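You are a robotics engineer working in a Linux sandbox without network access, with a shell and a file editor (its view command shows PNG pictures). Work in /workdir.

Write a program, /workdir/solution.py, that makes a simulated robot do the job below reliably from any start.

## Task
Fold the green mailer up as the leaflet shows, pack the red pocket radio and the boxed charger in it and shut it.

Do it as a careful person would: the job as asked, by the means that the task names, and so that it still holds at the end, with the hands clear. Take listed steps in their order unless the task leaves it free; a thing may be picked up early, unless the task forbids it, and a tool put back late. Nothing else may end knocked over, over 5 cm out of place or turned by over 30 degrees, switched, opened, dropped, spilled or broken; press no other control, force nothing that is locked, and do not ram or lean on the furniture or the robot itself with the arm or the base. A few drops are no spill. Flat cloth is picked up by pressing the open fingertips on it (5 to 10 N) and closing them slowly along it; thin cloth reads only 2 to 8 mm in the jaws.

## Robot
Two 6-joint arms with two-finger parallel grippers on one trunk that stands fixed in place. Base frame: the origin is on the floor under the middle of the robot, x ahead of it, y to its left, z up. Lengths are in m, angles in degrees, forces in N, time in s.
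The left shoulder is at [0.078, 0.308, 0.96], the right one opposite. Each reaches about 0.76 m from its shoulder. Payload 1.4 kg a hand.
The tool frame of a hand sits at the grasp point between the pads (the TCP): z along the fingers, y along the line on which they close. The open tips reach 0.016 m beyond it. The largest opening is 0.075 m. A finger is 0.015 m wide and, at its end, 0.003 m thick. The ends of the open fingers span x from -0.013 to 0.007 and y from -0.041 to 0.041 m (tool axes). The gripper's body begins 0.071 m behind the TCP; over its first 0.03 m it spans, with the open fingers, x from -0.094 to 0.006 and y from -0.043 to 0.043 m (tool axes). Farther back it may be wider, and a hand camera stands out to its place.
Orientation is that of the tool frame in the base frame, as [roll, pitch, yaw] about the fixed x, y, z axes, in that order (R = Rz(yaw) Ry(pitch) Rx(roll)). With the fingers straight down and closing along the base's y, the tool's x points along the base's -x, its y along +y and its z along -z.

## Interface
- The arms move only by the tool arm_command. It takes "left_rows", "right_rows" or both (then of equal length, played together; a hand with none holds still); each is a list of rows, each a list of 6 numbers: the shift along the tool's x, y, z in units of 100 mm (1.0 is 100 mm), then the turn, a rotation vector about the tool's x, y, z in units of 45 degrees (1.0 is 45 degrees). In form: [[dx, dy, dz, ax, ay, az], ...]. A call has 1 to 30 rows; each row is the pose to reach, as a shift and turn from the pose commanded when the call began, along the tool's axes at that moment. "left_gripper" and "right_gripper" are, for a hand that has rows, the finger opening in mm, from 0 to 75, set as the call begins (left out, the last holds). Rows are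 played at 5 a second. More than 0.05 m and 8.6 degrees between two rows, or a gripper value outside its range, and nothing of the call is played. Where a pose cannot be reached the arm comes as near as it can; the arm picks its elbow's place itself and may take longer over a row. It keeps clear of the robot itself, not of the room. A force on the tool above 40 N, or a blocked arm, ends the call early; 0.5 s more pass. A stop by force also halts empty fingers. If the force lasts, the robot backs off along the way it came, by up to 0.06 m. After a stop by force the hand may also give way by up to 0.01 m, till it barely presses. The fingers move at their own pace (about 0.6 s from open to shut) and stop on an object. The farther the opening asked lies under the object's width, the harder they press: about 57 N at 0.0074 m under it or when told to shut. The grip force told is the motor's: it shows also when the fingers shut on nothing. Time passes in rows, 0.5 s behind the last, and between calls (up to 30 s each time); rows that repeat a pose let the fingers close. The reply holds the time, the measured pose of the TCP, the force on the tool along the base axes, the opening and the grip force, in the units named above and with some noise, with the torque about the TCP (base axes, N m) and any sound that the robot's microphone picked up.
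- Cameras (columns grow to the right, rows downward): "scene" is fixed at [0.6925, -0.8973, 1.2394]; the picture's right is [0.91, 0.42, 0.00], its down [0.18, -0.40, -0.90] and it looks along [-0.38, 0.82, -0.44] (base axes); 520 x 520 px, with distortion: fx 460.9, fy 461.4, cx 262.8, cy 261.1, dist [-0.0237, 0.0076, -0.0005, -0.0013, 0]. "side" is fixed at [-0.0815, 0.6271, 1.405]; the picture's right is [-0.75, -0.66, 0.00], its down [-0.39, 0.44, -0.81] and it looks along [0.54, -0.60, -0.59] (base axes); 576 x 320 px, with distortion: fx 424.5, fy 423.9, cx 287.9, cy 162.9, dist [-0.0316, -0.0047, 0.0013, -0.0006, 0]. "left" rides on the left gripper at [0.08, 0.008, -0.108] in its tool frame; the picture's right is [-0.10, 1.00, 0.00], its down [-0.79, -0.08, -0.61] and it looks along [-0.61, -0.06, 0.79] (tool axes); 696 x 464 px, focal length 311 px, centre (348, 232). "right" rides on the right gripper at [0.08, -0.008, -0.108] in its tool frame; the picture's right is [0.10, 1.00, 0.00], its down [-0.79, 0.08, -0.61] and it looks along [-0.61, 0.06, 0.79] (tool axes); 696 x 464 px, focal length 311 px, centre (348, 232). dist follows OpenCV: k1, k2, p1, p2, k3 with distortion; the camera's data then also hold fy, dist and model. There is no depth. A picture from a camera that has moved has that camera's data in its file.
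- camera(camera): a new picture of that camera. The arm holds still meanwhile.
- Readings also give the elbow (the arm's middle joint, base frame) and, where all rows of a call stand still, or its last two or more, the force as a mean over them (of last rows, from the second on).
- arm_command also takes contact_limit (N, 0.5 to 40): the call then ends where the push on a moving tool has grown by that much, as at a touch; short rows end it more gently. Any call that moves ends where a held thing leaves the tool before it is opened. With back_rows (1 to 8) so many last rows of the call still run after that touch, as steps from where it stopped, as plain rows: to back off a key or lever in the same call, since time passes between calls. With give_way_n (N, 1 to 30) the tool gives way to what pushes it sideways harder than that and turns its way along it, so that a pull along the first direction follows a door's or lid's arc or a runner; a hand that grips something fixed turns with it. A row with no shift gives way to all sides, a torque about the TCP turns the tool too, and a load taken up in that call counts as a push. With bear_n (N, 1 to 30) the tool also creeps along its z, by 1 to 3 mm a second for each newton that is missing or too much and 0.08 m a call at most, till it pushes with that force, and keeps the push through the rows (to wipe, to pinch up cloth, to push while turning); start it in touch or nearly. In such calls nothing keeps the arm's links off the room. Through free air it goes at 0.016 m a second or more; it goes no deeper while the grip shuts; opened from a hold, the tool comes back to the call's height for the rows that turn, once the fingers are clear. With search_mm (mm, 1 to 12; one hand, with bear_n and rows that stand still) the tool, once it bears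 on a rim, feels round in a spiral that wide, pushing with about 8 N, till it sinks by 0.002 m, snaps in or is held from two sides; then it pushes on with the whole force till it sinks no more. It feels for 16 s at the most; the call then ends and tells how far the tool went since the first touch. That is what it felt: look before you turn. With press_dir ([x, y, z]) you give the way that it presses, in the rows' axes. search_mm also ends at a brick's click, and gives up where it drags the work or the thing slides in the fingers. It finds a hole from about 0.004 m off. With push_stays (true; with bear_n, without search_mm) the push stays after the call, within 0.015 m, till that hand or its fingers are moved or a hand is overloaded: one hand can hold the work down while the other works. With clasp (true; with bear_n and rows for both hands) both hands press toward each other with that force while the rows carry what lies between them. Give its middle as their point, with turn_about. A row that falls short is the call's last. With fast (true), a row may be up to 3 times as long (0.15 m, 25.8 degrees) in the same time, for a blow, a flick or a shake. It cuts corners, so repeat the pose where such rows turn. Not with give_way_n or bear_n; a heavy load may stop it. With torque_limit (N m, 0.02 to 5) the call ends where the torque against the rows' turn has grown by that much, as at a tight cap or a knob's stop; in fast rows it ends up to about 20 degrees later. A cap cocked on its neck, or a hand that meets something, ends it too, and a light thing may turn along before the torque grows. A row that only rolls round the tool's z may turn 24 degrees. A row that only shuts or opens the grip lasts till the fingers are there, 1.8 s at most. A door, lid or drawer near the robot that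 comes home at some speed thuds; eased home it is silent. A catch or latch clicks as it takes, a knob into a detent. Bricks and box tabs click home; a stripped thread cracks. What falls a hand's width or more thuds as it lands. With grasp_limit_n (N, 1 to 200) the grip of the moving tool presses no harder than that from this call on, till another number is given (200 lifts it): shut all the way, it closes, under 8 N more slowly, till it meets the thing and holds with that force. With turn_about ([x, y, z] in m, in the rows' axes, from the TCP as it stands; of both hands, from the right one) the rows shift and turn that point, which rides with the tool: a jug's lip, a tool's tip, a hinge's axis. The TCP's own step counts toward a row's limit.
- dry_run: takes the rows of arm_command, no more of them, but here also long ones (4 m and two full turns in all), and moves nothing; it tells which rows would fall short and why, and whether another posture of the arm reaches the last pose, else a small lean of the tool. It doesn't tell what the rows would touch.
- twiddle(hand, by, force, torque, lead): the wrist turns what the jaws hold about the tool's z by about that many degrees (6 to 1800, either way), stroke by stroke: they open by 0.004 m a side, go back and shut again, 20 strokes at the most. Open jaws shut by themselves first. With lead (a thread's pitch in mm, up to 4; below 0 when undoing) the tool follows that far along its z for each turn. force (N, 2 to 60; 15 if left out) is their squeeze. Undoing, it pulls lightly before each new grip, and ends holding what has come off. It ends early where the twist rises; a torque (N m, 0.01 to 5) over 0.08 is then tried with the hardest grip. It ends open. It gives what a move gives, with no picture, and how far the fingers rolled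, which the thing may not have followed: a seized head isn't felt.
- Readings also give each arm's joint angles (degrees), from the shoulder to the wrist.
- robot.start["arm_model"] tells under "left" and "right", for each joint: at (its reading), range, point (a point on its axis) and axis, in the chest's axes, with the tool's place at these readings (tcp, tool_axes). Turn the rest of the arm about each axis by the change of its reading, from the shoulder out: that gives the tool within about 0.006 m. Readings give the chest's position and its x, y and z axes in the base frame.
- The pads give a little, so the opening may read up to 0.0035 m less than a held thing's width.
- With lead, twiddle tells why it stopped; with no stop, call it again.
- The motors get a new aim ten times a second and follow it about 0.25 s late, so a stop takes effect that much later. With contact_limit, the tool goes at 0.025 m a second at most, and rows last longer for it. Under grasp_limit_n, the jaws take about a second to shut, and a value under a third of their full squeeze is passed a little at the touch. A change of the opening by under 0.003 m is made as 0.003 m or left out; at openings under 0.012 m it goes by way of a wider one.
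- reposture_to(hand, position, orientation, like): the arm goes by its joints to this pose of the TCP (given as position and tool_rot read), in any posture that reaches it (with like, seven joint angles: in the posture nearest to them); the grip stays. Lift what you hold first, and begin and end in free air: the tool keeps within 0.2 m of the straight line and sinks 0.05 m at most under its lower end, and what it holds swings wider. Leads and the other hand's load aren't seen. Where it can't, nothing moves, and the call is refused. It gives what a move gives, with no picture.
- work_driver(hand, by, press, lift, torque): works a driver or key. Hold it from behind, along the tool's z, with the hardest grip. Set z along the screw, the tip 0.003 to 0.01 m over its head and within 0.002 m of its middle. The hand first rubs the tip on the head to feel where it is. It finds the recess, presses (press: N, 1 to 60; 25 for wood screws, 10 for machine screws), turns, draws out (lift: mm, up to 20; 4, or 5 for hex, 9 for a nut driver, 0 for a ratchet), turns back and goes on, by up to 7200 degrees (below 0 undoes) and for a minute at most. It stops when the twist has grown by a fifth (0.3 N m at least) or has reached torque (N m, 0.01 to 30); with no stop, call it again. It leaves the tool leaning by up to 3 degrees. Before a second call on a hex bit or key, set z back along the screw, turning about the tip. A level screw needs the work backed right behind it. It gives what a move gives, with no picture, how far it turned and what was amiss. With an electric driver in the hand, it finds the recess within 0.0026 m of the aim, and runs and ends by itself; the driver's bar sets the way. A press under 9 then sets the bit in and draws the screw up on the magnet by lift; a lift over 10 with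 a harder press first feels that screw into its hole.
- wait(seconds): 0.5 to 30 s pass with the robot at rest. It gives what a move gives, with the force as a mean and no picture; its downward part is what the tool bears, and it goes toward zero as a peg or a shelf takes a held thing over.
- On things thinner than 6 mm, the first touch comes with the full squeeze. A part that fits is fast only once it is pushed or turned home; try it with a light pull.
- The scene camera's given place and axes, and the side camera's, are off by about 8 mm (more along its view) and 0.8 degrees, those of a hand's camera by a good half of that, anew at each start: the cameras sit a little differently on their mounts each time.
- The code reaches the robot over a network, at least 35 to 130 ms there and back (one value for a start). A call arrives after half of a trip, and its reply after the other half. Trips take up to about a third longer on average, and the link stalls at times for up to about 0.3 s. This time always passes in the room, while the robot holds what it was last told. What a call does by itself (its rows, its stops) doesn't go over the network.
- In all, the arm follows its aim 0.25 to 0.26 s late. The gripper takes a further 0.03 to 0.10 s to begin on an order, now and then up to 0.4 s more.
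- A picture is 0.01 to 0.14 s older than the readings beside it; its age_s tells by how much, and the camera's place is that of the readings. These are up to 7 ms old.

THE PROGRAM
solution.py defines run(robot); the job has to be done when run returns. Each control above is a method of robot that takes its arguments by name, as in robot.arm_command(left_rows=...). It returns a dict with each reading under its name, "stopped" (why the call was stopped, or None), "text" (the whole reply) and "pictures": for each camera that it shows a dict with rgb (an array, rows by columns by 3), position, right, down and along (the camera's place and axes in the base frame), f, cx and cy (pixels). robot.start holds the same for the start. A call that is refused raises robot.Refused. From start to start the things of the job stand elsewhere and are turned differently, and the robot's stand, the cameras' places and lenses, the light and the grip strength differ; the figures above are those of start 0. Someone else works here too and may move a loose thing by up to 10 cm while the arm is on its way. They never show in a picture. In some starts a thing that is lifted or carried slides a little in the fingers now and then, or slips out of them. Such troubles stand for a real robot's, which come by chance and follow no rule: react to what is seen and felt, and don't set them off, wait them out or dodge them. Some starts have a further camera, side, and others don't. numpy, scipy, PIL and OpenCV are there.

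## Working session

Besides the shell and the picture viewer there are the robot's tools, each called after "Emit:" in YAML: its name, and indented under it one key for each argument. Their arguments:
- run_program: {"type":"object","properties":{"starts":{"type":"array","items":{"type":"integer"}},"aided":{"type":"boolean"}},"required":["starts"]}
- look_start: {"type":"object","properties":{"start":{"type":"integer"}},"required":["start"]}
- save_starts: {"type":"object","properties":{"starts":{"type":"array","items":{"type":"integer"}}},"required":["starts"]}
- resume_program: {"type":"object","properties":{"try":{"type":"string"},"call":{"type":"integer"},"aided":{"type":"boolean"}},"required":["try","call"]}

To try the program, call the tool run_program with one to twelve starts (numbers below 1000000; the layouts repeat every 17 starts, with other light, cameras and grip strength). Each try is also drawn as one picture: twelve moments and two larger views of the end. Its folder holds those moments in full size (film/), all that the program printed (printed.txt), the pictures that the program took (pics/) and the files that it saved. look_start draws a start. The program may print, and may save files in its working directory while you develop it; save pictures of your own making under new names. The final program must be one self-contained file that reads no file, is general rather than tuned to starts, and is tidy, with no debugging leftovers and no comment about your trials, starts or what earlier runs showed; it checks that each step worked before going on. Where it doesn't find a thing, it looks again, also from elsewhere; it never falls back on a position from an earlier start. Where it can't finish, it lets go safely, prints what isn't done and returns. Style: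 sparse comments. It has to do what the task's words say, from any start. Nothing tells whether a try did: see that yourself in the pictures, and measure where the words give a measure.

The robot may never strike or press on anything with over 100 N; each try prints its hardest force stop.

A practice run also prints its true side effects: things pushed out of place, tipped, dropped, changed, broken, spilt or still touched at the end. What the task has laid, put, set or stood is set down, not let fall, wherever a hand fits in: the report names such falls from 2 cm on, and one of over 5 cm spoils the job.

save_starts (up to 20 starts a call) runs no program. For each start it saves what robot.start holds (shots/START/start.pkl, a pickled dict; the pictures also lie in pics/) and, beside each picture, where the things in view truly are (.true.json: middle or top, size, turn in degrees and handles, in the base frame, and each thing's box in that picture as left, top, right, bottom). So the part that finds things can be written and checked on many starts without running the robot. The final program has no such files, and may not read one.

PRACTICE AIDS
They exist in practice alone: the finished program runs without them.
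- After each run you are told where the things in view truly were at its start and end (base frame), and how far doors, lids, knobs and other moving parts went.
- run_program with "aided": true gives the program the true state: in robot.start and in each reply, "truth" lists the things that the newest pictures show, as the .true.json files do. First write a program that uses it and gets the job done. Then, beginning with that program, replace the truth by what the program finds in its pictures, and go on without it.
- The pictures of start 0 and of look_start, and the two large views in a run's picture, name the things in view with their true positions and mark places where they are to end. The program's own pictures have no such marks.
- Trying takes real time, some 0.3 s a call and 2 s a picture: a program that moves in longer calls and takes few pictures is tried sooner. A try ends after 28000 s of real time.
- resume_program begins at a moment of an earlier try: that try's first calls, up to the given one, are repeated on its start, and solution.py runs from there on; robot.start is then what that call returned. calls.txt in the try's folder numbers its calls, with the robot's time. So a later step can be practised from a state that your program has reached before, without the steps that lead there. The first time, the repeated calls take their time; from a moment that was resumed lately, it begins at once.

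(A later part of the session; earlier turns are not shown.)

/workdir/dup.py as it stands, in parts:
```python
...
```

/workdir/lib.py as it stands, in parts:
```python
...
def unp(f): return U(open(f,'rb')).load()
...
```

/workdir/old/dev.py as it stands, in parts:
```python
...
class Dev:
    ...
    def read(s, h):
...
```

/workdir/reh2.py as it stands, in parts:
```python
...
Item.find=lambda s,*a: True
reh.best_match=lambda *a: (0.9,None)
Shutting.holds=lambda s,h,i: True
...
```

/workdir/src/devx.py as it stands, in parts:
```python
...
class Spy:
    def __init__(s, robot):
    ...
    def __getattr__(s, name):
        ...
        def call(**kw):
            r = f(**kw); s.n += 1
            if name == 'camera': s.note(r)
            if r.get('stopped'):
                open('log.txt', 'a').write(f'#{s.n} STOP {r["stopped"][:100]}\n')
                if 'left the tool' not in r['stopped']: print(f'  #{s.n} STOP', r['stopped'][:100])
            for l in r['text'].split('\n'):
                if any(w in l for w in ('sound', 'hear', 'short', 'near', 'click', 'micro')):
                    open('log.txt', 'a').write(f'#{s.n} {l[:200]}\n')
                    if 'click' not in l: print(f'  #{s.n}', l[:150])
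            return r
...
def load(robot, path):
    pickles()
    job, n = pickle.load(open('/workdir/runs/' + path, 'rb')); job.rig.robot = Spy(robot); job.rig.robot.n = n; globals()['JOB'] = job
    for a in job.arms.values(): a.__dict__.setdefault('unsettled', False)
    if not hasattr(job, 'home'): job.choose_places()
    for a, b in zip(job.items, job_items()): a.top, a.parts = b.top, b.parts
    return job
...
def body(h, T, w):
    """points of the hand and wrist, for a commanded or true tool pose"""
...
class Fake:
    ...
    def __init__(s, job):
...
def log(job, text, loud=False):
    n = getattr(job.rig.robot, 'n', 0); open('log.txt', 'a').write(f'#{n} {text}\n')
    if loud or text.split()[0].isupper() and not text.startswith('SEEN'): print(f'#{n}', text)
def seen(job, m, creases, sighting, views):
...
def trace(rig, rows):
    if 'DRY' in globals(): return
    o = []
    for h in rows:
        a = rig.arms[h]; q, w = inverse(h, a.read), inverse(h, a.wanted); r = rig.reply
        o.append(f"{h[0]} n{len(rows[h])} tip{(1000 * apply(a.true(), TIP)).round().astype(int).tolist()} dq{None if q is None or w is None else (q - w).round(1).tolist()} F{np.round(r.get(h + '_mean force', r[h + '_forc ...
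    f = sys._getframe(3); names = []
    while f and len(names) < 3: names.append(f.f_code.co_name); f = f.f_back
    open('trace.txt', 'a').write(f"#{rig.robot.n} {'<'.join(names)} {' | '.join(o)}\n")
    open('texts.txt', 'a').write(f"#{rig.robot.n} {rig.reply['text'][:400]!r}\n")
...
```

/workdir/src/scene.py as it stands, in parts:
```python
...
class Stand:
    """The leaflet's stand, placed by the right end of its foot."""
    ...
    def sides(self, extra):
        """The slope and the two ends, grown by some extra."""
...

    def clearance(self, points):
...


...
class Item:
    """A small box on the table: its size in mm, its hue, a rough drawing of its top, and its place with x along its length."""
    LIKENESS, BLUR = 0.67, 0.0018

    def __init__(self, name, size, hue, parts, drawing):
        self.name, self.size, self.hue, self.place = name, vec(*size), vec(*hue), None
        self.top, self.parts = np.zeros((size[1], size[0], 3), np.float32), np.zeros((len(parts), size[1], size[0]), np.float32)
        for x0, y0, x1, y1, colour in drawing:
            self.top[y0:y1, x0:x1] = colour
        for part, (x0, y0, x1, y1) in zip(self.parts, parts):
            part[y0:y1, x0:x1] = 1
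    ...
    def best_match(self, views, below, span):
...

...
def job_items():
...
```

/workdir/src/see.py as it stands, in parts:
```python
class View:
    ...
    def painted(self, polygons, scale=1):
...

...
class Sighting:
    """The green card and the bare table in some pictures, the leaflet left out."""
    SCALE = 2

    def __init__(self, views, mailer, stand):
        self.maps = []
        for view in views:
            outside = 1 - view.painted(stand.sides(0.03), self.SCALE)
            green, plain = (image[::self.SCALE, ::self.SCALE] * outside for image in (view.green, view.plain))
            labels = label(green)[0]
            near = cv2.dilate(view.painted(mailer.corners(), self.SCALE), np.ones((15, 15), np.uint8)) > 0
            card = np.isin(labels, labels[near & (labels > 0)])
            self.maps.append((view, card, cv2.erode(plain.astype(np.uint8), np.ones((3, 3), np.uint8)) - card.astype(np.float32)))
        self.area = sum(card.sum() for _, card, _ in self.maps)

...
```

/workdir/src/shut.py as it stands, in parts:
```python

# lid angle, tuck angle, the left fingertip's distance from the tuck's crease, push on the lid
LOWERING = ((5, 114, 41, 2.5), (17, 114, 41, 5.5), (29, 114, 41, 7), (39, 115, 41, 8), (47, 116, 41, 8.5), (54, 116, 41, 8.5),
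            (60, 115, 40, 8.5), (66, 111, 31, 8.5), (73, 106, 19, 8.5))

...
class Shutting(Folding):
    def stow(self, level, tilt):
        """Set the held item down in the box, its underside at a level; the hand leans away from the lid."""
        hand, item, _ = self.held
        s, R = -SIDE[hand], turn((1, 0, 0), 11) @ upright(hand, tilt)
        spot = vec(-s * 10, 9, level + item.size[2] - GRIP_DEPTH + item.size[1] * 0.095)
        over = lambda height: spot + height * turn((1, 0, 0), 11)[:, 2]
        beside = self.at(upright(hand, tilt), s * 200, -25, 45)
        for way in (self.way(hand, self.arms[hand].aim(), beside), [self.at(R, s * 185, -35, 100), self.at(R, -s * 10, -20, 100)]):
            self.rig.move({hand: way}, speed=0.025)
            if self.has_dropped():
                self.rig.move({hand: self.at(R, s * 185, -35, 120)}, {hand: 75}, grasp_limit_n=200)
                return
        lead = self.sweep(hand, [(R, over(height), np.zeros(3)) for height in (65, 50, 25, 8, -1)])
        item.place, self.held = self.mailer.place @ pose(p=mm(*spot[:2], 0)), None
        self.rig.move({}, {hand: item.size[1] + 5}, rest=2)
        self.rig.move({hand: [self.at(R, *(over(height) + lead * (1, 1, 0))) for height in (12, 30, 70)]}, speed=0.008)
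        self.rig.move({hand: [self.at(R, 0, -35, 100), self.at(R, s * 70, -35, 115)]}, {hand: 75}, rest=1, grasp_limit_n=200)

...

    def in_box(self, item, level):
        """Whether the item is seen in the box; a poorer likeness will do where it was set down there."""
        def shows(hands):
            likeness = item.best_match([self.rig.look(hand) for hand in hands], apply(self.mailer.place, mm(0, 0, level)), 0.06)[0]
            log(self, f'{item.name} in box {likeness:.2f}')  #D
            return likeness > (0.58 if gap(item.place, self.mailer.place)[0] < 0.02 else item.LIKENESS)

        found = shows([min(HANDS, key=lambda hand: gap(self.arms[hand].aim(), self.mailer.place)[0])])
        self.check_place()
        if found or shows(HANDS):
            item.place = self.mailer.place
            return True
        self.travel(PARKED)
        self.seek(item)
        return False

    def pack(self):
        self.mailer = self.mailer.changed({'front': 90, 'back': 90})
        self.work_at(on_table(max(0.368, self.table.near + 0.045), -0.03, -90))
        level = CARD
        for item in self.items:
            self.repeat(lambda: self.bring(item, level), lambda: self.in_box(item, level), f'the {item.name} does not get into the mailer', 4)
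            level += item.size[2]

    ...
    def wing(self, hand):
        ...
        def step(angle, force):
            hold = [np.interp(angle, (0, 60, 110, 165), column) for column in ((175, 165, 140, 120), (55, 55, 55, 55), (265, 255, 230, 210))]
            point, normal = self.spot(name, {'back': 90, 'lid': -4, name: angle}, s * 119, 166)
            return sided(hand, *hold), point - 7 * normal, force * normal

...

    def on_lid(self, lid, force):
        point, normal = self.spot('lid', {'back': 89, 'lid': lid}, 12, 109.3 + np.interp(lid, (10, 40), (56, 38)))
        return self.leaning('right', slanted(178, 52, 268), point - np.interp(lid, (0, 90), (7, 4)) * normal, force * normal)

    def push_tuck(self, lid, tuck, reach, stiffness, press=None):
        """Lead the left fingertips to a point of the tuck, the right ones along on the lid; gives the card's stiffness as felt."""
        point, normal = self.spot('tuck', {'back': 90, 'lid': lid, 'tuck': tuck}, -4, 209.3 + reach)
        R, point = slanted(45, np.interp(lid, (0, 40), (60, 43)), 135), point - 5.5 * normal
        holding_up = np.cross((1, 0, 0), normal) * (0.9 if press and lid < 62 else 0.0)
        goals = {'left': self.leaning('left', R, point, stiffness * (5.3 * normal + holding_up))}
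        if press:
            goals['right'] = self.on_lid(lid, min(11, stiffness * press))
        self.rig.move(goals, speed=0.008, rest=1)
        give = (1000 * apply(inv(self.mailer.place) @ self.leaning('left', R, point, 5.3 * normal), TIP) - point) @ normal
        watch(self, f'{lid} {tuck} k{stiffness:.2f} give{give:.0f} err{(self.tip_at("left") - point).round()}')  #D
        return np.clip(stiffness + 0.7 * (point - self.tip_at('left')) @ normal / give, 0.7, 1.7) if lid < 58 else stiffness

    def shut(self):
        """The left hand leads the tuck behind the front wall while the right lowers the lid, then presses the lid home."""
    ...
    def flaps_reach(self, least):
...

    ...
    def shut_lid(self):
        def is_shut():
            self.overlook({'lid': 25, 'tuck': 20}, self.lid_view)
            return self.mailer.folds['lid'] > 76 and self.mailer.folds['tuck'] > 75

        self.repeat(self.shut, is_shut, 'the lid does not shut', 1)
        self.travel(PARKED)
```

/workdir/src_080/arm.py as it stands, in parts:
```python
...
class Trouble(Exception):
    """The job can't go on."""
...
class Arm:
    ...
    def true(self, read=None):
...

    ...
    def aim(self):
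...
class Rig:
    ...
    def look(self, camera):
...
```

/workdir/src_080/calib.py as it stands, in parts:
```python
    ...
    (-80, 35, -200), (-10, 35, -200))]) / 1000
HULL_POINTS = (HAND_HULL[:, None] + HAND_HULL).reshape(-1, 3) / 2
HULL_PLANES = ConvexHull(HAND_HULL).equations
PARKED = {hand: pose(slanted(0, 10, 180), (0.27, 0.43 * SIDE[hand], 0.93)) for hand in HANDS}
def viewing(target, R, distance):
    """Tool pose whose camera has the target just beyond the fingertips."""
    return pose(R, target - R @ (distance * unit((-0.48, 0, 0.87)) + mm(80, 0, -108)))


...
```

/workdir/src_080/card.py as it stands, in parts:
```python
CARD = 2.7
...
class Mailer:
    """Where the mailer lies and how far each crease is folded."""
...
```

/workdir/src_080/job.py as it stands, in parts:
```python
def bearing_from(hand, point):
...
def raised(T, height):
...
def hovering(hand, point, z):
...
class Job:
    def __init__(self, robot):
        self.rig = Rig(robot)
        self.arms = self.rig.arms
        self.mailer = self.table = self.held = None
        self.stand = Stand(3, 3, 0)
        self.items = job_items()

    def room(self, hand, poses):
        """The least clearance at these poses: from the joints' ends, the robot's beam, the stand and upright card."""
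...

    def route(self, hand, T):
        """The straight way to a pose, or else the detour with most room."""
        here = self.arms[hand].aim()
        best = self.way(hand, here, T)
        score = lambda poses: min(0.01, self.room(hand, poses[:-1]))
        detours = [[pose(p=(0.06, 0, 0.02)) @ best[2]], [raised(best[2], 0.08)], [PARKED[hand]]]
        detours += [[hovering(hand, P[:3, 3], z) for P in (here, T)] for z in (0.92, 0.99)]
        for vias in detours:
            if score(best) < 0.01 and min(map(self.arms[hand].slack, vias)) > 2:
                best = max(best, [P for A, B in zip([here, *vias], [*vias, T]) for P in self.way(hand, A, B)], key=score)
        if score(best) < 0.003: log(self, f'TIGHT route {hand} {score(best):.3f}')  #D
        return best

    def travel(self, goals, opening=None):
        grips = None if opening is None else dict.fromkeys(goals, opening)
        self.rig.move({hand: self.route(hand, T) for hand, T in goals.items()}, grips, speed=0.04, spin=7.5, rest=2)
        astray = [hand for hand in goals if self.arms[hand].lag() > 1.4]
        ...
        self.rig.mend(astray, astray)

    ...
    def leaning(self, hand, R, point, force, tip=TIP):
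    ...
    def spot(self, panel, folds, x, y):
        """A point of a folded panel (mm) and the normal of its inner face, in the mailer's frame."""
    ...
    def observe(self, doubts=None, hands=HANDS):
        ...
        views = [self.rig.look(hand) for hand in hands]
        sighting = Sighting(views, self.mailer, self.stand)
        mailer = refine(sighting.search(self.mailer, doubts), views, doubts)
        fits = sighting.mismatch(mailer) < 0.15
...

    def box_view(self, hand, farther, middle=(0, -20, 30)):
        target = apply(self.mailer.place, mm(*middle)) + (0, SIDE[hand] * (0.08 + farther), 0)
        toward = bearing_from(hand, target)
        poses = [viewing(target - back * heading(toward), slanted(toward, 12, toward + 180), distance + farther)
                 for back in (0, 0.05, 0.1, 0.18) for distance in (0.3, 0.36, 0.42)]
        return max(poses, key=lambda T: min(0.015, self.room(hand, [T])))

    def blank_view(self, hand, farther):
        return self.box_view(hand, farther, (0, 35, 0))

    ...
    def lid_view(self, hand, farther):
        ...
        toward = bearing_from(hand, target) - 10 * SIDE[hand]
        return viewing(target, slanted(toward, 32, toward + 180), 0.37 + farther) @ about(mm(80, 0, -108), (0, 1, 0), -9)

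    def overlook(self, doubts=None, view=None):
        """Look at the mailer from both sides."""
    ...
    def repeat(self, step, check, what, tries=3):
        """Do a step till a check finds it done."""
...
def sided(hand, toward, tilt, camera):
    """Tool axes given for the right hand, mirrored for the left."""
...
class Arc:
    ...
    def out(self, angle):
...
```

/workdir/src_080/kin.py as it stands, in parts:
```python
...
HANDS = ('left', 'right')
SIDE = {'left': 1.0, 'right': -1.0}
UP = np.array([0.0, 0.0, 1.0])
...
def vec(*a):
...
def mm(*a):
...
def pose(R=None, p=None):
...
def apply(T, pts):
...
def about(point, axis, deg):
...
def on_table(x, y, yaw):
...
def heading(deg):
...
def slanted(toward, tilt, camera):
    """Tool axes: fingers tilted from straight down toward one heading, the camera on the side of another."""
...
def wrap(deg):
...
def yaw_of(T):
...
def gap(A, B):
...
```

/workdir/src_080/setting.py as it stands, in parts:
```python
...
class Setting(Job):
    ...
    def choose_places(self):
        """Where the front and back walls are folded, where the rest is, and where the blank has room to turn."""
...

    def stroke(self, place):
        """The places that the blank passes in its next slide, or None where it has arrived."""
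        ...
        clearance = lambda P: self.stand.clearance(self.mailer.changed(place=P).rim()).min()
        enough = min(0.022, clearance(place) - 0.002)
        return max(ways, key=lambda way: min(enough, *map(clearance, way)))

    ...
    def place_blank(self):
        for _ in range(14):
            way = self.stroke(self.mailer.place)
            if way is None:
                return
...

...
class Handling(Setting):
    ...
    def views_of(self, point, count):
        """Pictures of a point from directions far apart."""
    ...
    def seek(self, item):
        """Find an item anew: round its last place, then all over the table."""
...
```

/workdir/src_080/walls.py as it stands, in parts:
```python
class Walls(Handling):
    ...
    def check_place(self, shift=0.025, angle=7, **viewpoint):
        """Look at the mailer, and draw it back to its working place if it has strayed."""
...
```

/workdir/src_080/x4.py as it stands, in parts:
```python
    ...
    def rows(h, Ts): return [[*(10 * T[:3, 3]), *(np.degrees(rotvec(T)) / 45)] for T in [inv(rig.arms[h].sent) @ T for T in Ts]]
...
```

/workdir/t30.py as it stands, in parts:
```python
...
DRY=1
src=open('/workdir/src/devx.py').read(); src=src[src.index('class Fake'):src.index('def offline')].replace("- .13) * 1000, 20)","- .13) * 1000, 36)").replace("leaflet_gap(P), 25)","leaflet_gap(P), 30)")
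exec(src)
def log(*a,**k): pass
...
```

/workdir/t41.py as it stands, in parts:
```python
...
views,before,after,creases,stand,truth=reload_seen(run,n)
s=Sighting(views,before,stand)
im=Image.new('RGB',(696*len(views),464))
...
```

```bash
cd /workdir && python3 - <<'E'
s=open('src/shut.py').read()
s=s.replace("""            hold = [np.interp(angle, (0, 60, 110, 165), column) for column in ((175, 165, 140, 120), (55, 55, 55, 55), (265, 255, 230, 210))]
""","""            toward = np.interp(angle, (0, 60, 110, 165), (175, 165, 140, 120) if hand == 'right' else (158, 155, 140, 120))
""").replace("return sided(hand, *hold), point - 7 * normal, force * normal","return sided(hand, toward, 55, toward + 90), point - 7 * normal, force * normal")
s=s.replace("""# lid angle, tuck angle, the left fingertip's distance from the tuck's crease, push on the lid
LOWERING = ((5, 114, 41, 2.5), (17, 114, 41, 5.5), (29, 114, 41, 7), (39, 115, 41, 8), (47, 116, 41, 8.5), (54, 116, 41, 8.5),
            (60, 115, 40, 8.5), (66, 111, 31, 8.5), (73, 106, 19, 8.5))""","""# lid angle, tuck angle, the left fingertip's distance from the tuck's crease, moment on the lid (N mm)
LOWERING = ((5, 114, 41, 130), (15, 114, 41, 260), (24, 114, 41, 290), (32, 114, 41, 305), (40, 115, 41, 315), (47, 116, 41, 323),
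            (54, 116, 41, 323), (60, 115, 40, 323), (66, 111, 31, 323), (73, 106, 19, 323))""")
s=s.replace("""    def on_lid(self, lid, force):
        point, normal = self.spot('lid', {'back': 89, 'lid': lid}, 12, 109.3 + np.interp(lid, (10, 40), (56, 38)))
        return self.leaning('right', slanted(178, 52, 268), point - np.interp(lid, (0, 90), (7, 4)) * normal, force * normal)
""","""    def on_lid(self, lid, moment):
        \"\"\"The right fingertips push at such a lever that the two hands' sideways forces cancel.\"\"\"
        lever = np.interp(lid, (15, 24, 32, 40, 47), (80, 66, 52, 42, 38))
        point, normal = self.spot('lid', {'back': 89, 'lid': lid}, 12, 109.3 + lever)
        return self.leaning('right', slanted(178, 52, 268), point - np.interp(lid, (0, 90), (7, 4)) * normal, min(11, moment / lever) * normal)
""").replace("self.on_lid(lid, min(11, stiffness * press))","self.on_lid(lid, stiffness * press)")
s=s.replace("""        for way in (self.way(hand, self.arms[hand].aim(), beside), [""","""        here = self.arms[hand].aim()
        abreast = [pose(beside[:3, :3], (x, here[1, 3] - s * out, here[2, 3])) for out in (0, 0.07) for x in (beside[0, 3], here[0, 3])]
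        for way in (self.route(hand, beside, [abreast[:1], abreast[2:3], abreast[:1:-1]], 0.025), [""")
open('src/shut.py','w').write(s)
s=open('src/job.py').read()
a=s.index("    def route(self"); b=s.index("    def travel(self")
s=s[:a]+'''    def route(self, hand, T, detours=None, enough=0.01):
        """The straight way to a pose, or else the detour with most room."""
        here = self.arms[hand].aim()
        best = self.way(hand, here, T)
        score = lambda poses: min(enough, self.room(hand, poses[:-1]))
        for vias in detours or [[pose(p=(0.06, 0, 0.02)) @ best[2]], [raised(best[2], 0.08)], [PARKED[hand]],
                                *([hovering(hand, P[:3, 3], z) for P in (here, T)] for z in (0.92, 0.99))]:
            if score(best) < enough and min(map(self.arms[hand].slack, vias)) > 2:
                best = max(best, [P for A, B in zip([here, *vias], [*vias, T]) for P in self.way(hand, A, B)], key=score)
        if score(best) < 0.3 * enough: log(self, f'TIGHT route {hand} {score(best):.3f}')  #D
        return best

'''+s[b:]
a=s.index("    def box_view(self"); b=s.index("    def blank_view")
s=s[:a]+'''    def box_view(self, hand, farther, middle=(0, -20, 30)):
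        """A pose from which the camera sees the mailer, clear of the robot's chest."""
        target = apply(self.mailer.place, mm(*middle)) + (0, SIDE[hand] * (0.08 + farther), 0)
        ways = [bearing_from(hand, target) - SIDE[hand] * swing for swing in (0, 25, 50)]
        poses = [viewing(target - back * heading(toward), slanted(toward, 12, toward + 180), distance + farther)
                 for back in (0, 0.05, 0.1, 0.18) for toward in ways for distance in (0.3, 0.36, 0.42)]
        return max(poses, key=lambda T: min(0.015, self.room(hand, [T]), apply(T, CAMERA)[0] - 0.1))

'''+s[b:]
s=s.replace("about(mm(80, 0, -108), (0, 1, 0), -9)","about(CAMERA, (0, 1, 0), -9)")
open('src/job.py','w').write(s)
s=open('src/calib.py').read()
s=s.replace("0.87)) + mm(80, 0, -108)))","0.87)) + CAMERA))").replace("HULL_POINTS = (","CAMERA = mm(80, 0, -108)\nHULL_POINTS = (")
open('src/calib.py','w').write(s)
E
for st in 0.425,0.235,-13 0.438,0.092,8; do echo "#### $st"; LATE=1 ST=$st python3 t30.py 080_start48 0.368,-0.03 | grep -v '^\[' | paste - -; done
cat > t52.py <<'E'
from lib import *
job,n=unp('runs/080_start41/ck_1.pkl')
for st,P in (((0.438,0.092,8),(0.297,-0.066,142)),((0.438,0.092,8),(0.335,-0.045,180)),((0.476,0.295,0),(0.35,-0.03,20)),((0.484,0.105,0),(0.35,-0.08,-95)),((0.56,0.1,0),(0.346,-0.188,-108)),((0.56,0.1,0),(0.394,-0.185,-49)),((0.425,0.235,-13),(0.42,0,-152)),((0.64,0.14,0),(0.55,-0.13,53)),((0.438,0.092,8),(0.38,-0.03,-90))):
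    job.stand=Stand(*st); job.mailer=Mailer(on_table(*P),{'back':85,'front':85} if P[2]==-90 else {}); o=[]
    for f in (0,0.06):
      for h in HANDS:
        T=(job.box_view if P[2]==-90 else job.blank_view)(h,f); c=apply(T,CAMERA); o.append(f'{h[0]} cam{(c*1000).round().astype(int).tolist()} sw{wrap(yaw_of(T)-180):.0f} r{1000*job.room(h,[T]):.0f}')
    print(P,*o)
E
python3 t52.py
```

```text
#### 0.425,0.235,-13
== 0.368,-0.03	Lwing lleaflet17 | Rwing lbeam17 | shut lbeam33
#### 0.438,0.092,8
== 0.368,-0.03	Lwing lleaflet14 | Rwing lbeam17 | shut lbeam33
(0.297, -0.066, 142) l cam[120, 213, 1058] sw-56 r23 r cam[119, -400, 1058] sw55 r23 l cam[213, 274, 1012] sw-75 r48 r cam[184, -451, 1012] sw67 r27
(0.335, -0.045, 180) l cam[202, 145, 967] sw-47 r25 r cam[160, -249, 967] sw27 r17 l cam[157, 215, 1012] sw-41 r25 r cam[158, -375, 1012] sw41 r25
(0.35, -0.03, 20) l cam[183, 204, 967] sw-38 r16 r cam[185, -200, 967] sw39 r18 l cam[133, 259, 1012] sw-29 r21 r cam[135, -256, 1012] sw30 r21
(0.35, -0.08, -95) l cam[241, 131, 967] sw-43 r61 r cam[204, -239, 967] sw23 r32 l cam[196, 198, 1012] sw-37 r57 r cam[156, -277, 1012] sw13 r43
(0.346, -0.188, -108) l cam[260, 37, 967] sw-53 r78 r cam[183, -292, 967] sw4 r20 l cam[223, 117, 1012] sw-48 r62 r cam[145, -310, 1012] sw-7 r42
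(0.394, -0.185, -49) l cam[286, 61, 967] sw-47 r102 r cam[227, -273, 967] sw9 r56 l cam[245, 135, 1012] sw-42 r68 r cam[185, -301, 1012] sw-0 r62
(0.42, 0, -152) l cam[273, 158, 967] sw-34 r91 r cam[261, -199, 967] sw27 r80 l cam[226, 216, 1012] sw-27 r62 r cam[214, -247, 1012] sw19 r62
(0.55, -0.13, 53) l cam[362, 85, 967] sw-35 r147 r cam[331, -235, 967] sw14 r154 l cam[318, 150, 1012] sw-30 r136 r cam[288, -275, 1012] sw6 r114
(0.38, -0.03, -90) l cam[209, 176, 997] sw-40 r47 r cam[194, -215, 997] sw32 r46 l cam[161, 236, 1042] sw-32 r51 r cam[144, -264, 1042] sw23 r51
```

```bash
cd /workdir && python3 - <<'E'
s=open('src/shut.py').read()
a=s.index("    def in_box(self"); b=s.index("    def pack(self")
s=s[:a]+'''    def in_box(self, item, level):
        """Whether the item is seen in the box; if not, it is sought on the table."""
        self.check_place()
        views, below = [self.rig.look(hand) for hand in HANDS], apply(self.mailer.place, mm(0, 0, level))
        log(self, f'{item.name} in box {item.best_match(views, below, 0.06)[0]:.2f}')  #D
        if item.best_match(views, below, 0.06)[0] < item.SHADED:
            self.travel(PARKED)
            if item.best_match(views + self.views_of(below + 0.05 * UP, 3), below, 0.06)[0] < item.SHADED:
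                self.travel(PARKED)
                self.seek(item)
                return False
        item.place = self.mailer.place
        return True

'''+s[b:]
s=s.replace("""        level = CARD
        for item in self.items:
""","""        level = CARD
        for item in self.items:
            self.contents.append(level + item.size[2])
""")
s=s.replace("""            self.overlook({'lid': 25, 'tuck': 20}, self.lid_view)
            return self.mailer.folds['lid'] > 76 and self.mailer.folds['tuck'] > 75

        self.repeat(self.shut, is_shut, 'the lid does not shut', 1)
""","""            self.overlook({'lid': 25, 'tuck': 20}, self.lid_view)
            if self.mailer.folds['lid'] > 76 and self.mailer.folds['tuck'] > 75:
                return True
            if self.mailer.folds['lid'] > 22:
                raise Trouble('the lid is half shut with the tuck outside')
            self.flaps_reach({})
            return False

        self.repeat(self.shut, is_shut, 'the lid does not shut')
""")
open('src/shut.py','w').write(s)
s=open('src/scene.py').read()
s=s.replace("LIKENESS, BLUR = 0.67, 0.0018","LIKENESS, SHADED, BLUR = 0.67, 0.56, 0.0018")
open('src/scene.py','w').write(s)
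s=open('src/see.py').read()
s=s.replace('"""The green card and the bare table in some pictures, the leaflet left out."""','"""The green card and the bare table in some pictures, but for some polygons."""').replace("def __init__(self, views, mailer, stand):","def __init__(self, views, mailer, ignored):").replace("view.painted(stand.sides(0.03), self.SCALE)","view.painted(ignored, self.SCALE)")
open('src/see.py','w').write(s)
s=open('src/job.py').read()
s=s.replace("""        sighting = Sighting(views, self.mailer, self.stand)
""","""        contents = [apply(self.mailer.place, vec((-62, -24, z), (56, -24, z), (56, 42, z), (-62, 42, z)) / 1000) for z in self.contents]
        sighting = Sighting(views, self.mailer, self.stand.sides(0.03) + contents)
""").replace("        self.items = job_items()\n","        self.items, self.contents = job_items(), []\n")
open('src/job.py','w').write(s)
s=open('src/setting.py').read()
s=s.replace("    def stroke(self, place):","    def stroke(self, place, spare=0.022):").replace("enough = min(0.022, clearance(place) - 0.002)","enough = min(spare, clearance(place) - 0.002)")
s=s.replace("""        for _ in range(14):
            way = self.stroke(self.mailer.place)
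""","""        for spare in [0.022] * 7 + [0.01, 0.0] + [-0.015] * 6:
            way = self.stroke(self.mailer.place, spare)
""")
open('src/setting.py','w').write(s)
s=open('src/devx.py').read()
s=s.replace("    if not hasattr(job, 'home'): job.choose_places()\n","    if not hasattr(job, 'contents'): job.contents = [20.7, 37.7] if n > 400 and gap(job.items[1].place, job.mailer.place)[0] < 0.05 else []\n")
s=s.replace("""    f = sys._getframe(3); names = []
""","""    if 'left' in rows and 'JOB' in globals():
        near = min(JOB.stand.clearance(body('left', rig.arms['left'].true(T), 40)[::3]).min() for T in rows['left'][::-2])
        if near < 0.008: log(JOB, f'near stand {near * 1000:.0f} {sys._getframe(3).f_code.co_name}<{sys._getframe(4).f_code.co_name}')
    f = sys._getframe(3); names = []
""").replace("if 'click' not in l: print(f'  #{s.n}', l[:150])","if 'click' not in l and 'meet the robot' not in l: print(f'  #{s.n}', l[:110])")
s=s.replace("if loud or text.split()[0].isupper() and not text.startswith('SEEN'): print(f'#{n}', text)","if loud or text.split()[0].isupper() and not text.startswith(('SEEN', 'TIGHT')): print(f'#{n}', text)")
open('src/devx.py','w').write(s)
s=open('t41.py').read().replace("Sighting(views,before,stand)","Sighting(views,before,stand.sides(0.03))"); open('t41.py','w').write(s)
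s=open('reh2.py').read().replace("reh.best_match=lambda *a: (0.9,None)","Item.best_match=lambda *a: (0.9,None)"); open('reh2.py','w').write(s)
E
time python3 reh2.py all 23 24 2>&1 | grep -v "drag\|^  #.*{'.table" | cut -c1-170 | tail -60
```

```text
START 23 A [390. -35.] W -0.04 stand [646.93 138.04]
  pick charger ('left', 0) [511. 251.] 159
  parked [(array([ 703., -307.]), -6), (array([499.92, 369.99]), -171)] 2
  placed 5 31
  the front and back walls 31
    MISHAP the fingers missed the card
    MISHAP the fingers missed the card
    MISHAP the fingers missed the card
    MISHAP the fingers missed the card
    MISHAP the fingers missed the card
TROUBLE the mailer cannot be brought to where both hands reach it
START 24 A [335. -55.] W -0.18 stand [438.74  89.21]
  pick radio ('right', 0) [ 282. -352.] -169
  pick charger ('left', 0) [287. 228.] 105
  parked [(array([ 274.94, -454.96]), 179), (array([289.94, 369.98]), -163)] 2
  placed 4 28
  the front and back walls 28
  #43 break_creases<attempt {'lleaflet': 25}
  #58 back_wall<attempt {'lleaflet': 25}
  #84 travel<carry {'rbeam': 13}
  #85 carry<<lambda> {'rbeam': 11}
    MISHAP the fingers missed the card
  #89 withdraw<attempt {'rbeam': 17}
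  #91 travel<carry {'rbeam': 13}
  #92 travel<carry {'rbeam': 13}
  #93 carry<<lambda> {'rbeam': 11}
    MISHAP the fingers missed the card
  #97 withdraw<attempt {'rbeam': 17}
  #99 travel<carry {'rbeam': 13}
  #100 travel<carry {'rbeam': 13}
  #101 carry<<lambda> {'rbeam': 11}
    MISHAP the fingers missed the card
  #105 withdraw<attempt {'rbeam': 17}
  #107 travel<carry {'rbeam': 13}
  #108 travel<carry {'rbeam': 13}
  #109 carry<<lambda> {'rbeam': 11}
    MISHAP the fingers missed the card
  #113 withdraw<attempt {'rbeam': 17}
  #115 travel<carry {'rbeam': 13}
  #116 travel<carry {'rbeam': 13}
  #117 carry<<lambda> {'rbeam': 11}
    MISHAP the fingers missed the card
  #121 withdraw<attempt {'rbeam': 17}
TROUBLE the mailer cannot be brought to where both hands reach it
real	0m32.761s
user	0m32.060s
sys	0m0.164s
```

```bash
cd /workdir && ls && wc -l src/*.py && cat dev.sh final.sh && cat reh2.py
```

```text
__pycache__
build.sh
chk.sh
dev.sh
dry.py
dup.py
final.sh
lay.py
lib.py
mont.py
old
opt.py
pics
pics.py
reh.py
reh2.py
runs
shots
solution.py
src
src_080
start0
t1.py
t10.py
t11.py
t12.py
t13.py
t14.py
t15.py
t16.py
t17.py
t18.py
t19.py
t2.py
t20.py
t21.py
t22.py
t23.py
t24.py
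t25.py
t26.py
t27.py
t28.py
t29.py
t3.py
t30.py
t31.py
t4.py
t40.py
t41.py
t42.py
t43.py
t44.py
t45.py
t46.py
t47.py
t48.py
t49.py
t5.py
t50.py
t51.py
t52.py
t6.py
t7.py
t8.py
t9.py
tmp
   202 src/arm.py
   122 src/calib.py
    86 src/card.py
   203 src/devx.py
   251 src/job.py
   146 src/kin.py
    24 src/main.py
   185 src/scene.py
   233 src/see.py
   302 src/setting.py
   184 src/shut.py
   201 src/steps.py
   103 src/walls.py
    20 src/x1.py
    23 src/x10.py
     7 src/x11.py
     5 src/x12.py
    15 src/x13.py
    31 src/x2.py
    58 src/x3.py
    29 src/x4.py
    15 src/x5.py
    13 src/x6.py
    11 src/x7.py
    10 src/x8.py
    18 src/x9.py
    11 src/y1.py
    10 src/y2.py
  2518 total
#!/bin/bash
# dev.sh FIRST LAST [checkpoint] [extra file]: development build
cd /workdir; cat src/{kin,card,arm,see,scene,calib,job,setting,walls,steps,shut,main,devx}.py > solution.py
echo "FIRST, LAST, RESUME = $1, $2, '$3'" >> solution.py; [ -n "$4" ] && cat src/$4.py >> solution.py; python3 -m py_compile solution.py
python3 dup.py
#!/bin/bash
cd /workdir; cat src/{kin,card,arm,see,scene,calib,job,setting,walls,steps,shut,main}.py | grep -v '#D$' > solution.py; python3 -m py_compile solution.py; wc solution.py
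python3 dup.py
# offline rehearsal of the whole program with a fake robot, on stored layouts
from reh import *
from lib import unp
import lib
cv2.setNumThreads(1)
def log(job,text,loud=False):
    if text.split()[0].isupper(): print('   ',text)
import reh
reh.report=reh.report_item=reh.stage=reh.tab=lambda *a,**k: None; reh.log=log
def build(s):
    f=f'tmp/lay{s}.pkl'
    if not os.path.exists(f):
        j=unp(f'runs/065_start{s}/ck_seen.pkl')[0]; V=j.views+j.cal.views; tb=lib.Table(V,j.mailer); st=lib.find_stand(V,j.mailer)
        pickle.dump((tb.__dict__,st.place,j.mailer.place,[(j.truth[n]['centre'][:2],j.truth[n]['yaw']) for n in ('red pocket radio','boxed charger')]),open(f,'wb'))
    tb,st,P,its=pickle.load(open(f,'rb'))
    job=fresh(); job.mailer=Mailer(P); job.table=Table.__new__(Table); job.table.__dict__=tb; job.stand.place=st
    for it,(c,y) in zip(job.items,its): it.place=on_table(*c,y)
    return job
Item.find=lambda s,*a: True
Item.best_match=lambda *a: (0.9,None)
Shutting.holds=lambda s,h,i: True
reh.leaflet_gap=lambda P: 1000*JOB.stand.clearance(P).min() if 'JOB' in globals() else 99
if __name__=='__main__':
  for s in map(int,sys.argv[2:]):
    JOB=job=build(s); job.choose_places(); t0=time.time()
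    print('START',s,'A',job.first[:2,3]*1000,'W',job.turning[1].round(2),'stand',job.stand.place[:2,3]*1000)
    pk=job.pick_up
    def pick(it):
        r=pk(it); print('  pick',it.name,r,it.place[:2,3]*1000,round(yaw_of(it.place))); return r
    job.pick_up=pick; dr=job.drag
    def drag(tr,*a):
        print('  drag',{h[0]:(apply(p[0],TIP)[:2]*1000).round().tolist()+(apply(p[-1],TIP)[:2]*1000).round().tolist() for h,p in tr.items()},round(yaw_of(job.mailer.place))); dr(tr,*a)
    job.drag=drag
    try:
        job.clear_table(); print('  parked',[(it.place[:2,3]*1000,round(yaw_of(it.place))) for it in job.items],round(time.time()-t0))
        job.place_blank(); job.travel(PARKED,75); print('  placed',round(time.time()-t0),job.rig.robot.n)
        if sys.argv[1]=='all':
            R=job.roll
            def roll(h): R(h); job.rig.clicks+=1
            job.roll=roll
            for name,do in stages(job)[3:]: print(' ',name,job.rig.robot.n); do()
    except Trouble as e: print('TROUBLE',e)
```

```bash
cd /workdir && ./dev.sh 0 9 && cat src/shut.py && cat src/main.py
```

```text
# lid angle, tuck angle, the left fingertip's distance from the tuck's crease, moment on the lid (N mm)
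LOWERING = ((5, 114, 41, 130), (15, 114, 41, 260), (24, 114, 41, 290), (32, 114, 41, 305), (40, 115, 41, 315), (47, 116, 41, 323),
            (54, 116, 41, 323), (60, 115, 40, 323), (66, 111, 31, 323), (73, 106, 19, 323))


def upright(hand, tilt):
    """Tool axes that close across the lid, tilted in from this hand's side, the camera outermost."""
    return sided(hand, 180, tilt, 0)


class Shutting(Folding):
    def stow(self, level, tilt):
        """Set the held item down in the box, its underside at a level; the hand leans away from the lid."""
        hand, item, _ = self.held
        s, R = -SIDE[hand], turn((1, 0, 0), 11) @ upright(hand, tilt)
        spot = vec(-s * 10, 9, level + item.size[2] - GRIP_DEPTH + item.size[1] * 0.095)
        over = lambda height: spot + height * turn((1, 0, 0), 11)[:, 2]
        beside = self.at(upright(hand, tilt), s * 200, -25, 45)
        here = self.arms[hand].aim()
        abreast = [pose(beside[:3, :3], (x, here[1, 3] - s * out, here[2, 3])) for out in (0, 0.07) for x in (beside[0, 3], here[0, 3])]
        for way in (self.route(hand, beside, [abreast[:1], abreast[2:3], abreast[:1:-1]], 0.025), [self.at(R, s * 185, -35, 100), self.at(R, -s * 10, -20, 100)]):
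            self.rig.move({hand: way}, speed=0.025)
            if self.has_dropped():
                self.rig.move({hand: self.at(R, s * 185, -35, 120)}, {hand: 75}, grasp_limit_n=200)
                return
        lead = self.sweep(hand, [(R, over(height), np.zeros(3)) for height in (65, 50, 25, 8, -1)])
        item.place, self.held = self.mailer.place @ pose(p=mm(*spot[:2], 0)), None
        self.rig.move({}, {hand: item.size[1] + 5}, rest=2)
        self.rig.move({hand: [self.at(R, *(over(height) + lead * (1, 1, 0))) for height in (12, 30, 70)]}, speed=0.008)
        self.rig.move({hand: [self.at(R, 0, -35, 100), self.at(R, s * 70, -35, 115)]}, {hand: 75}, rest=1, grasp_limit_n=200)

    def bring(self, item, level):
        self.travel(PARKED, 75)
        while (grasp := self.pick_up(item))[1] not in PLAIN_TILTS:
            self.put_aside(np.linalg.norm(GRID - self.mailer.place[:3, 3], axis=-1) < 0.22)
        self.stow(level, grasp[1])

    def in_box(self, item, level):
        """Whether the item is seen in the box; if not, it is sought on the table."""
        self.check_place()
        views, below = [self.rig.look(hand) for hand in HANDS], apply(self.mailer.place, mm(0, 0, level))
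        log(self, f'{item.name} in box {item.best_match(views, below, 0.06)[0]:.2f}')  #D
        if item.best_match(views, below, 0.06)[0] < item.SHADED:
            self.travel(PARKED)
            if item.best_match(views + self.views_of(below + 0.05 * UP, 3), below, 0.06)[0] < item.SHADED:
                self.travel(PARKED)
                self.seek(item)
                return False
        item.place = self.mailer.place
        return True

    def pack(self):
        self.mailer = self.mailer.changed({'front': 90, 'back': 90})
        self.work_at(on_table(max(0.368, self.table.near + 0.045), -0.03, -90))
        level = CARD
        for item in self.items:
            self.contents.append(level + item.size[2])
            self.repeat(lambda: self.bring(item, level), lambda: self.in_box(item, level), f'the {item.name} does not get into the mailer', 4)
            level += item.size[2]

    def tuck_grip(self, hand, lid, tuck, down=0.0):
        point, _ = self.spot('tuck', {'back': 90, 'lid': lid, 'tuck': tuck}, -SIDE[hand] * 5, 224)
        return self.leaning(hand, turn((1, 0, 0), max(0, lid + tuck)) @ upright(hand, 20), point, -down * UP)

    def over_tuck(self, T):
        T = backed(T, 0.055)
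        return about(apply(T, TIP), self.mailer.place[:3, 0], 12) @ T

    def hold_tuck(self, hand):
        folds = self.mailer.folds
        T = self.tuck_grip(hand, folds['lid'] + folds['back'] - 90, folds['tuck'])
        over = self.over_tuck(T)
        front = pose(p=self.mailer.place[:3, :3] @ mm(-SIDE[hand] * 20, -70, 0)) @ over
        self.rig.move({hand: [front, over]}, {hand: 50}, grasp_limit_n=200)
        self.rig.move({hand: T}, speed=0.012, rest=1)
        self.clamp(hand, 40)
        self.rig.move({hand: self.tuck_grip(hand, -4, 4, 7)}, speed=0.008, rest=1)

    def leave_tuck(self, hand, tuck):
        T = self.tuck_grip(hand, 0, tuck)
        self.rig.move({hand: T}, speed=0.01, spin=5, rest=1)
        self.rig.move({}, {hand: 30}, rest=2, grasp_limit_n=200)
        over = self.over_tuck(T)
        self.rig.move({hand: [over, pose(p=self.mailer.place[:3, :3] @ mm(-SIDE[hand] * 50, -60 * (tuck < 30), 0)) @ over]}, speed=0.02)

    def wing(self, hand):
        s, name = -SIDE[hand], f'{hand} wing'

        def step(angle, force):
            toward = np.interp(angle, (0, 60, 110, 165), (175, 165, 140, 120) if hand == 'right' else (158, 155, 140, 120))
            point, normal = self.spot(name, {'back': 90, 'lid': -4, name: angle}, s * 119, 166)
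            return sided(hand, toward, 55, toward + 90), point - 7 * normal, force * normal

        aside = pose(p=self.mailer.place[:3, :3] @ mm(s * 50, -10, 10))
        first = self.leaning(hand, *step(-25, 0))
        self.rig.move({hand: [pose(p=self.mailer.place[:3, :3] @ mm(0, -90, 0)) @ aside @ first, aside @ first, first]}, {hand: 0})
        self.sweep(hand, [step(*a) for a in ((0, 2), (20, 4), (40, 3.5), (65, 3), (90, 3), (115, 3), (140, 3.8), (160, 4.5), (169, 5), (171, 5))])
        self.mailer = self.mailer.changed({name: 89})
        back = [self.leaning(hand, *step(angle, 0)) for angle in (140, 115, 90, 65)]
        self.rig.move({hand: back + [pose(p=self.mailer.place[:3, :3] @ mm(s * 60, -50, 10)) @ back[-1]]}, speed=0.02)

    def fold_tuck(self, hand):
        self.rig.move({hand: [self.tuck_grip(hand, -5, angle, 5) for angle in range(12, 83, 10)]}, speed=0.008, spin=4, rest=2)
        self.rig.move({hand: [self.tuck_grip(hand, -5, angle, 3) for angle in (70, 55)]}, speed=0.008, spin=4)
        self.mailer = self.mailer.changed({'tuck': 42})
        self.leave_tuck(hand, 40)

    def on_lid(self, lid, moment):
        """The right fingertips push at such a lever that the two hands' sideways forces cancel."""
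        lever = np.interp(lid, (15, 24, 32, 40, 47), (80, 66, 52, 42, 38))
        point, normal = self.spot('lid', {'back': 89, 'lid': lid}, 12, 109.3 + lever)
        return self.leaning('right', slanted(178, 52, 268), point - np.interp(lid, (0, 90), (7, 4)) * normal, min(11, moment / lever) * normal)

    def push_tuck(self, lid, tuck, reach, stiffness, press=None):
        """Lead the left fingertips to a point of the tuck, the right ones along on the lid; gives the card's stiffness as felt."""
        point, normal = self.spot('tuck', {'back': 90, 'lid': lid, 'tuck': tuck}, -4, 209.3 + reach)
        R, point = slanted(45, np.interp(lid, (0, 40), (60, 43)), 135), point - 5.5 * normal
        holding_up = np.cross((1, 0, 0), normal) * (0.9 if press and lid < 62 else 0.0)
        goals = {'left': self.leaning('left', R, point, stiffness * (5.3 * normal + holding_up))}
        if press:
            goals['right'] = self.on_lid(lid, stiffness * press)
        self.rig.move(goals, speed=0.008, rest=1)
        give = (1000 * apply(inv(self.mailer.place) @ self.leaning('left', R, point, 5.3 * normal), TIP) - point) @ normal
        watch(self, f'{lid} {tuck} k{stiffness:.2f} give{give:.0f} err{(self.tip_at("left") - point).round()}')  #D
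        return np.clip(stiffness + 0.7 * (point - self.tip_at('left')) @ normal / give, 0.7, 1.7) if lid < 58 else stiffness

    def shut(self):
        """The left hand leads the tuck behind the front wall while the right lowers the lid, then presses the lid home."""
        self.retire(*HANDS)
        R = slanted(45, 71, 135)
        flank = mm(-4, -8 * np.sign(R[2, 1]), -2)
        rim = lambda angle: self.spot('tuck', {'back': 90, 'tuck': angle}, -16, 260.3)[0] + 1.5 * UP
        self.rig.move({'left': [self.at(R, *(rim(40) + shift), flank) for shift in ((-90, -50, 25), 25 * UP, 3 * UP)]}, {'left': 0})
        self.sweep('left', [(R, rim(angle), -force * UP) for angle, force in ((52, 2), (68, 3), (84, 4))], flank)
        stiffness = 0.9
        for tuck in (90, 99, 108, 114, 114):
            stiffness = self.push_tuck(0, tuck, 41, stiffness)
        first = self.on_lid(-8, 0)
        self.rig.move({'right': [pose(p=self.mailer.place[:3, :3] @ mm(120, 0, 0)) @ first, first]}, {'right': 0})
        for lid, tuck, reach, press in LOWERING:
            stiffness = self.push_tuck(lid, tuck, reach, stiffness, press)
        R = slanted(40, 33, 140)
        self.rig.move({'left': [self.at(slanted(45, 42, 135), -6, -56, 80), self.at(R, -10, -52, 102), self.at(R, -12, -36, 100)]}, speed=0.012, rest=1)
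        self.sweep('left', [(R, vec(-12, -36, z), -force * UP) for z, force in ((75, 2), (62, 5), (60, 7))])
        watch(self, f'pressed to {self.tip_at("left")[2]:.1f}')  #D
        self.unpin('right', 0.05)
        self.unpin('left', 0.05)
        self.mailer = self.mailer.changed(dict.fromkeys(('back', 'lid', 'tuck', 'left wing', 'right wing'), 90))
        self.retire(*HANDS)

    def fold_wing(self, hand):
        """The other hand holds the lid by its tuck, and folds that after the second wing."""
        self.retire(*HANDS)
        self.hold_tuck(other(hand))
        self.wing(hand)
        if hand == 'left':
            self.leave_tuck('right', 0)
        else:
            self.fold_tuck('left')

    def flaps_reach(self, least):
        self.check_place(doubts={'lid': 5, 'tuck': 10} | dict.fromkeys(least, 20), view=self.lid_view)
        return all(self.mailer.folds[name] >= angle for name, angle in least.items())

    def fold_flaps(self):
        self.flaps_reach({})
        self.repeat(lambda: self.fold_wing('left'), lambda: self.flaps_reach({'left wing': 76}), 'the left wing does not stay folded')
        self.repeat(lambda: self.fold_wing('right'), lambda: self.flaps_reach({'right wing': 76, 'tuck': 22}),
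                    'the right wing and the tuck do not stay folded')

    def shut_lid(self):
        def is_shut():
            self.overlook({'lid': 25, 'tuck': 20}, self.lid_view)
            if self.mailer.folds['lid'] > 76 and self.mailer.folds['tuck'] > 75:
                return True
            if self.mailer.folds['lid'] > 22:
                raise Trouble('the lid is half shut with the tuck outside')
            self.flaps_reach({})
            return False

        self.repeat(self.shut, is_shut, 'the lid does not shut')
        self.travel(PARKED)


def stages(job):
    return [('finding the things', job.look_around), ('clearing room', job.clear_table), ('placing the blank', job.set_up),
            ('the front and back walls', job.stand_walls), ('the ears', job.fold_ears),
            ('the left side wall', lambda: job.lock_side('left')), ('the right side wall', lambda: job.lock_side('right')),
            ('packing', job.pack), ('the wings and the tuck', job.fold_flaps), ('shutting the lid', job.shut_lid)]


def run(robot):
    job = Shutting(robot)
    todo = stages(job)
    try:
        while todo:
            todo[0][1]()
            todo.pop(0)
    except (Trouble, robot.Refused) as trouble:
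        print(f'Stopped: {trouble}. Not done: {", ".join(name for name, _ in todo)}.')
        try:
            if job.held:
                job.set_down()
            job.withdraw()
        except (Trouble, robot.Refused) as trouble:
            print(f'The hands could not be drawn clear: {trouble}.')
```

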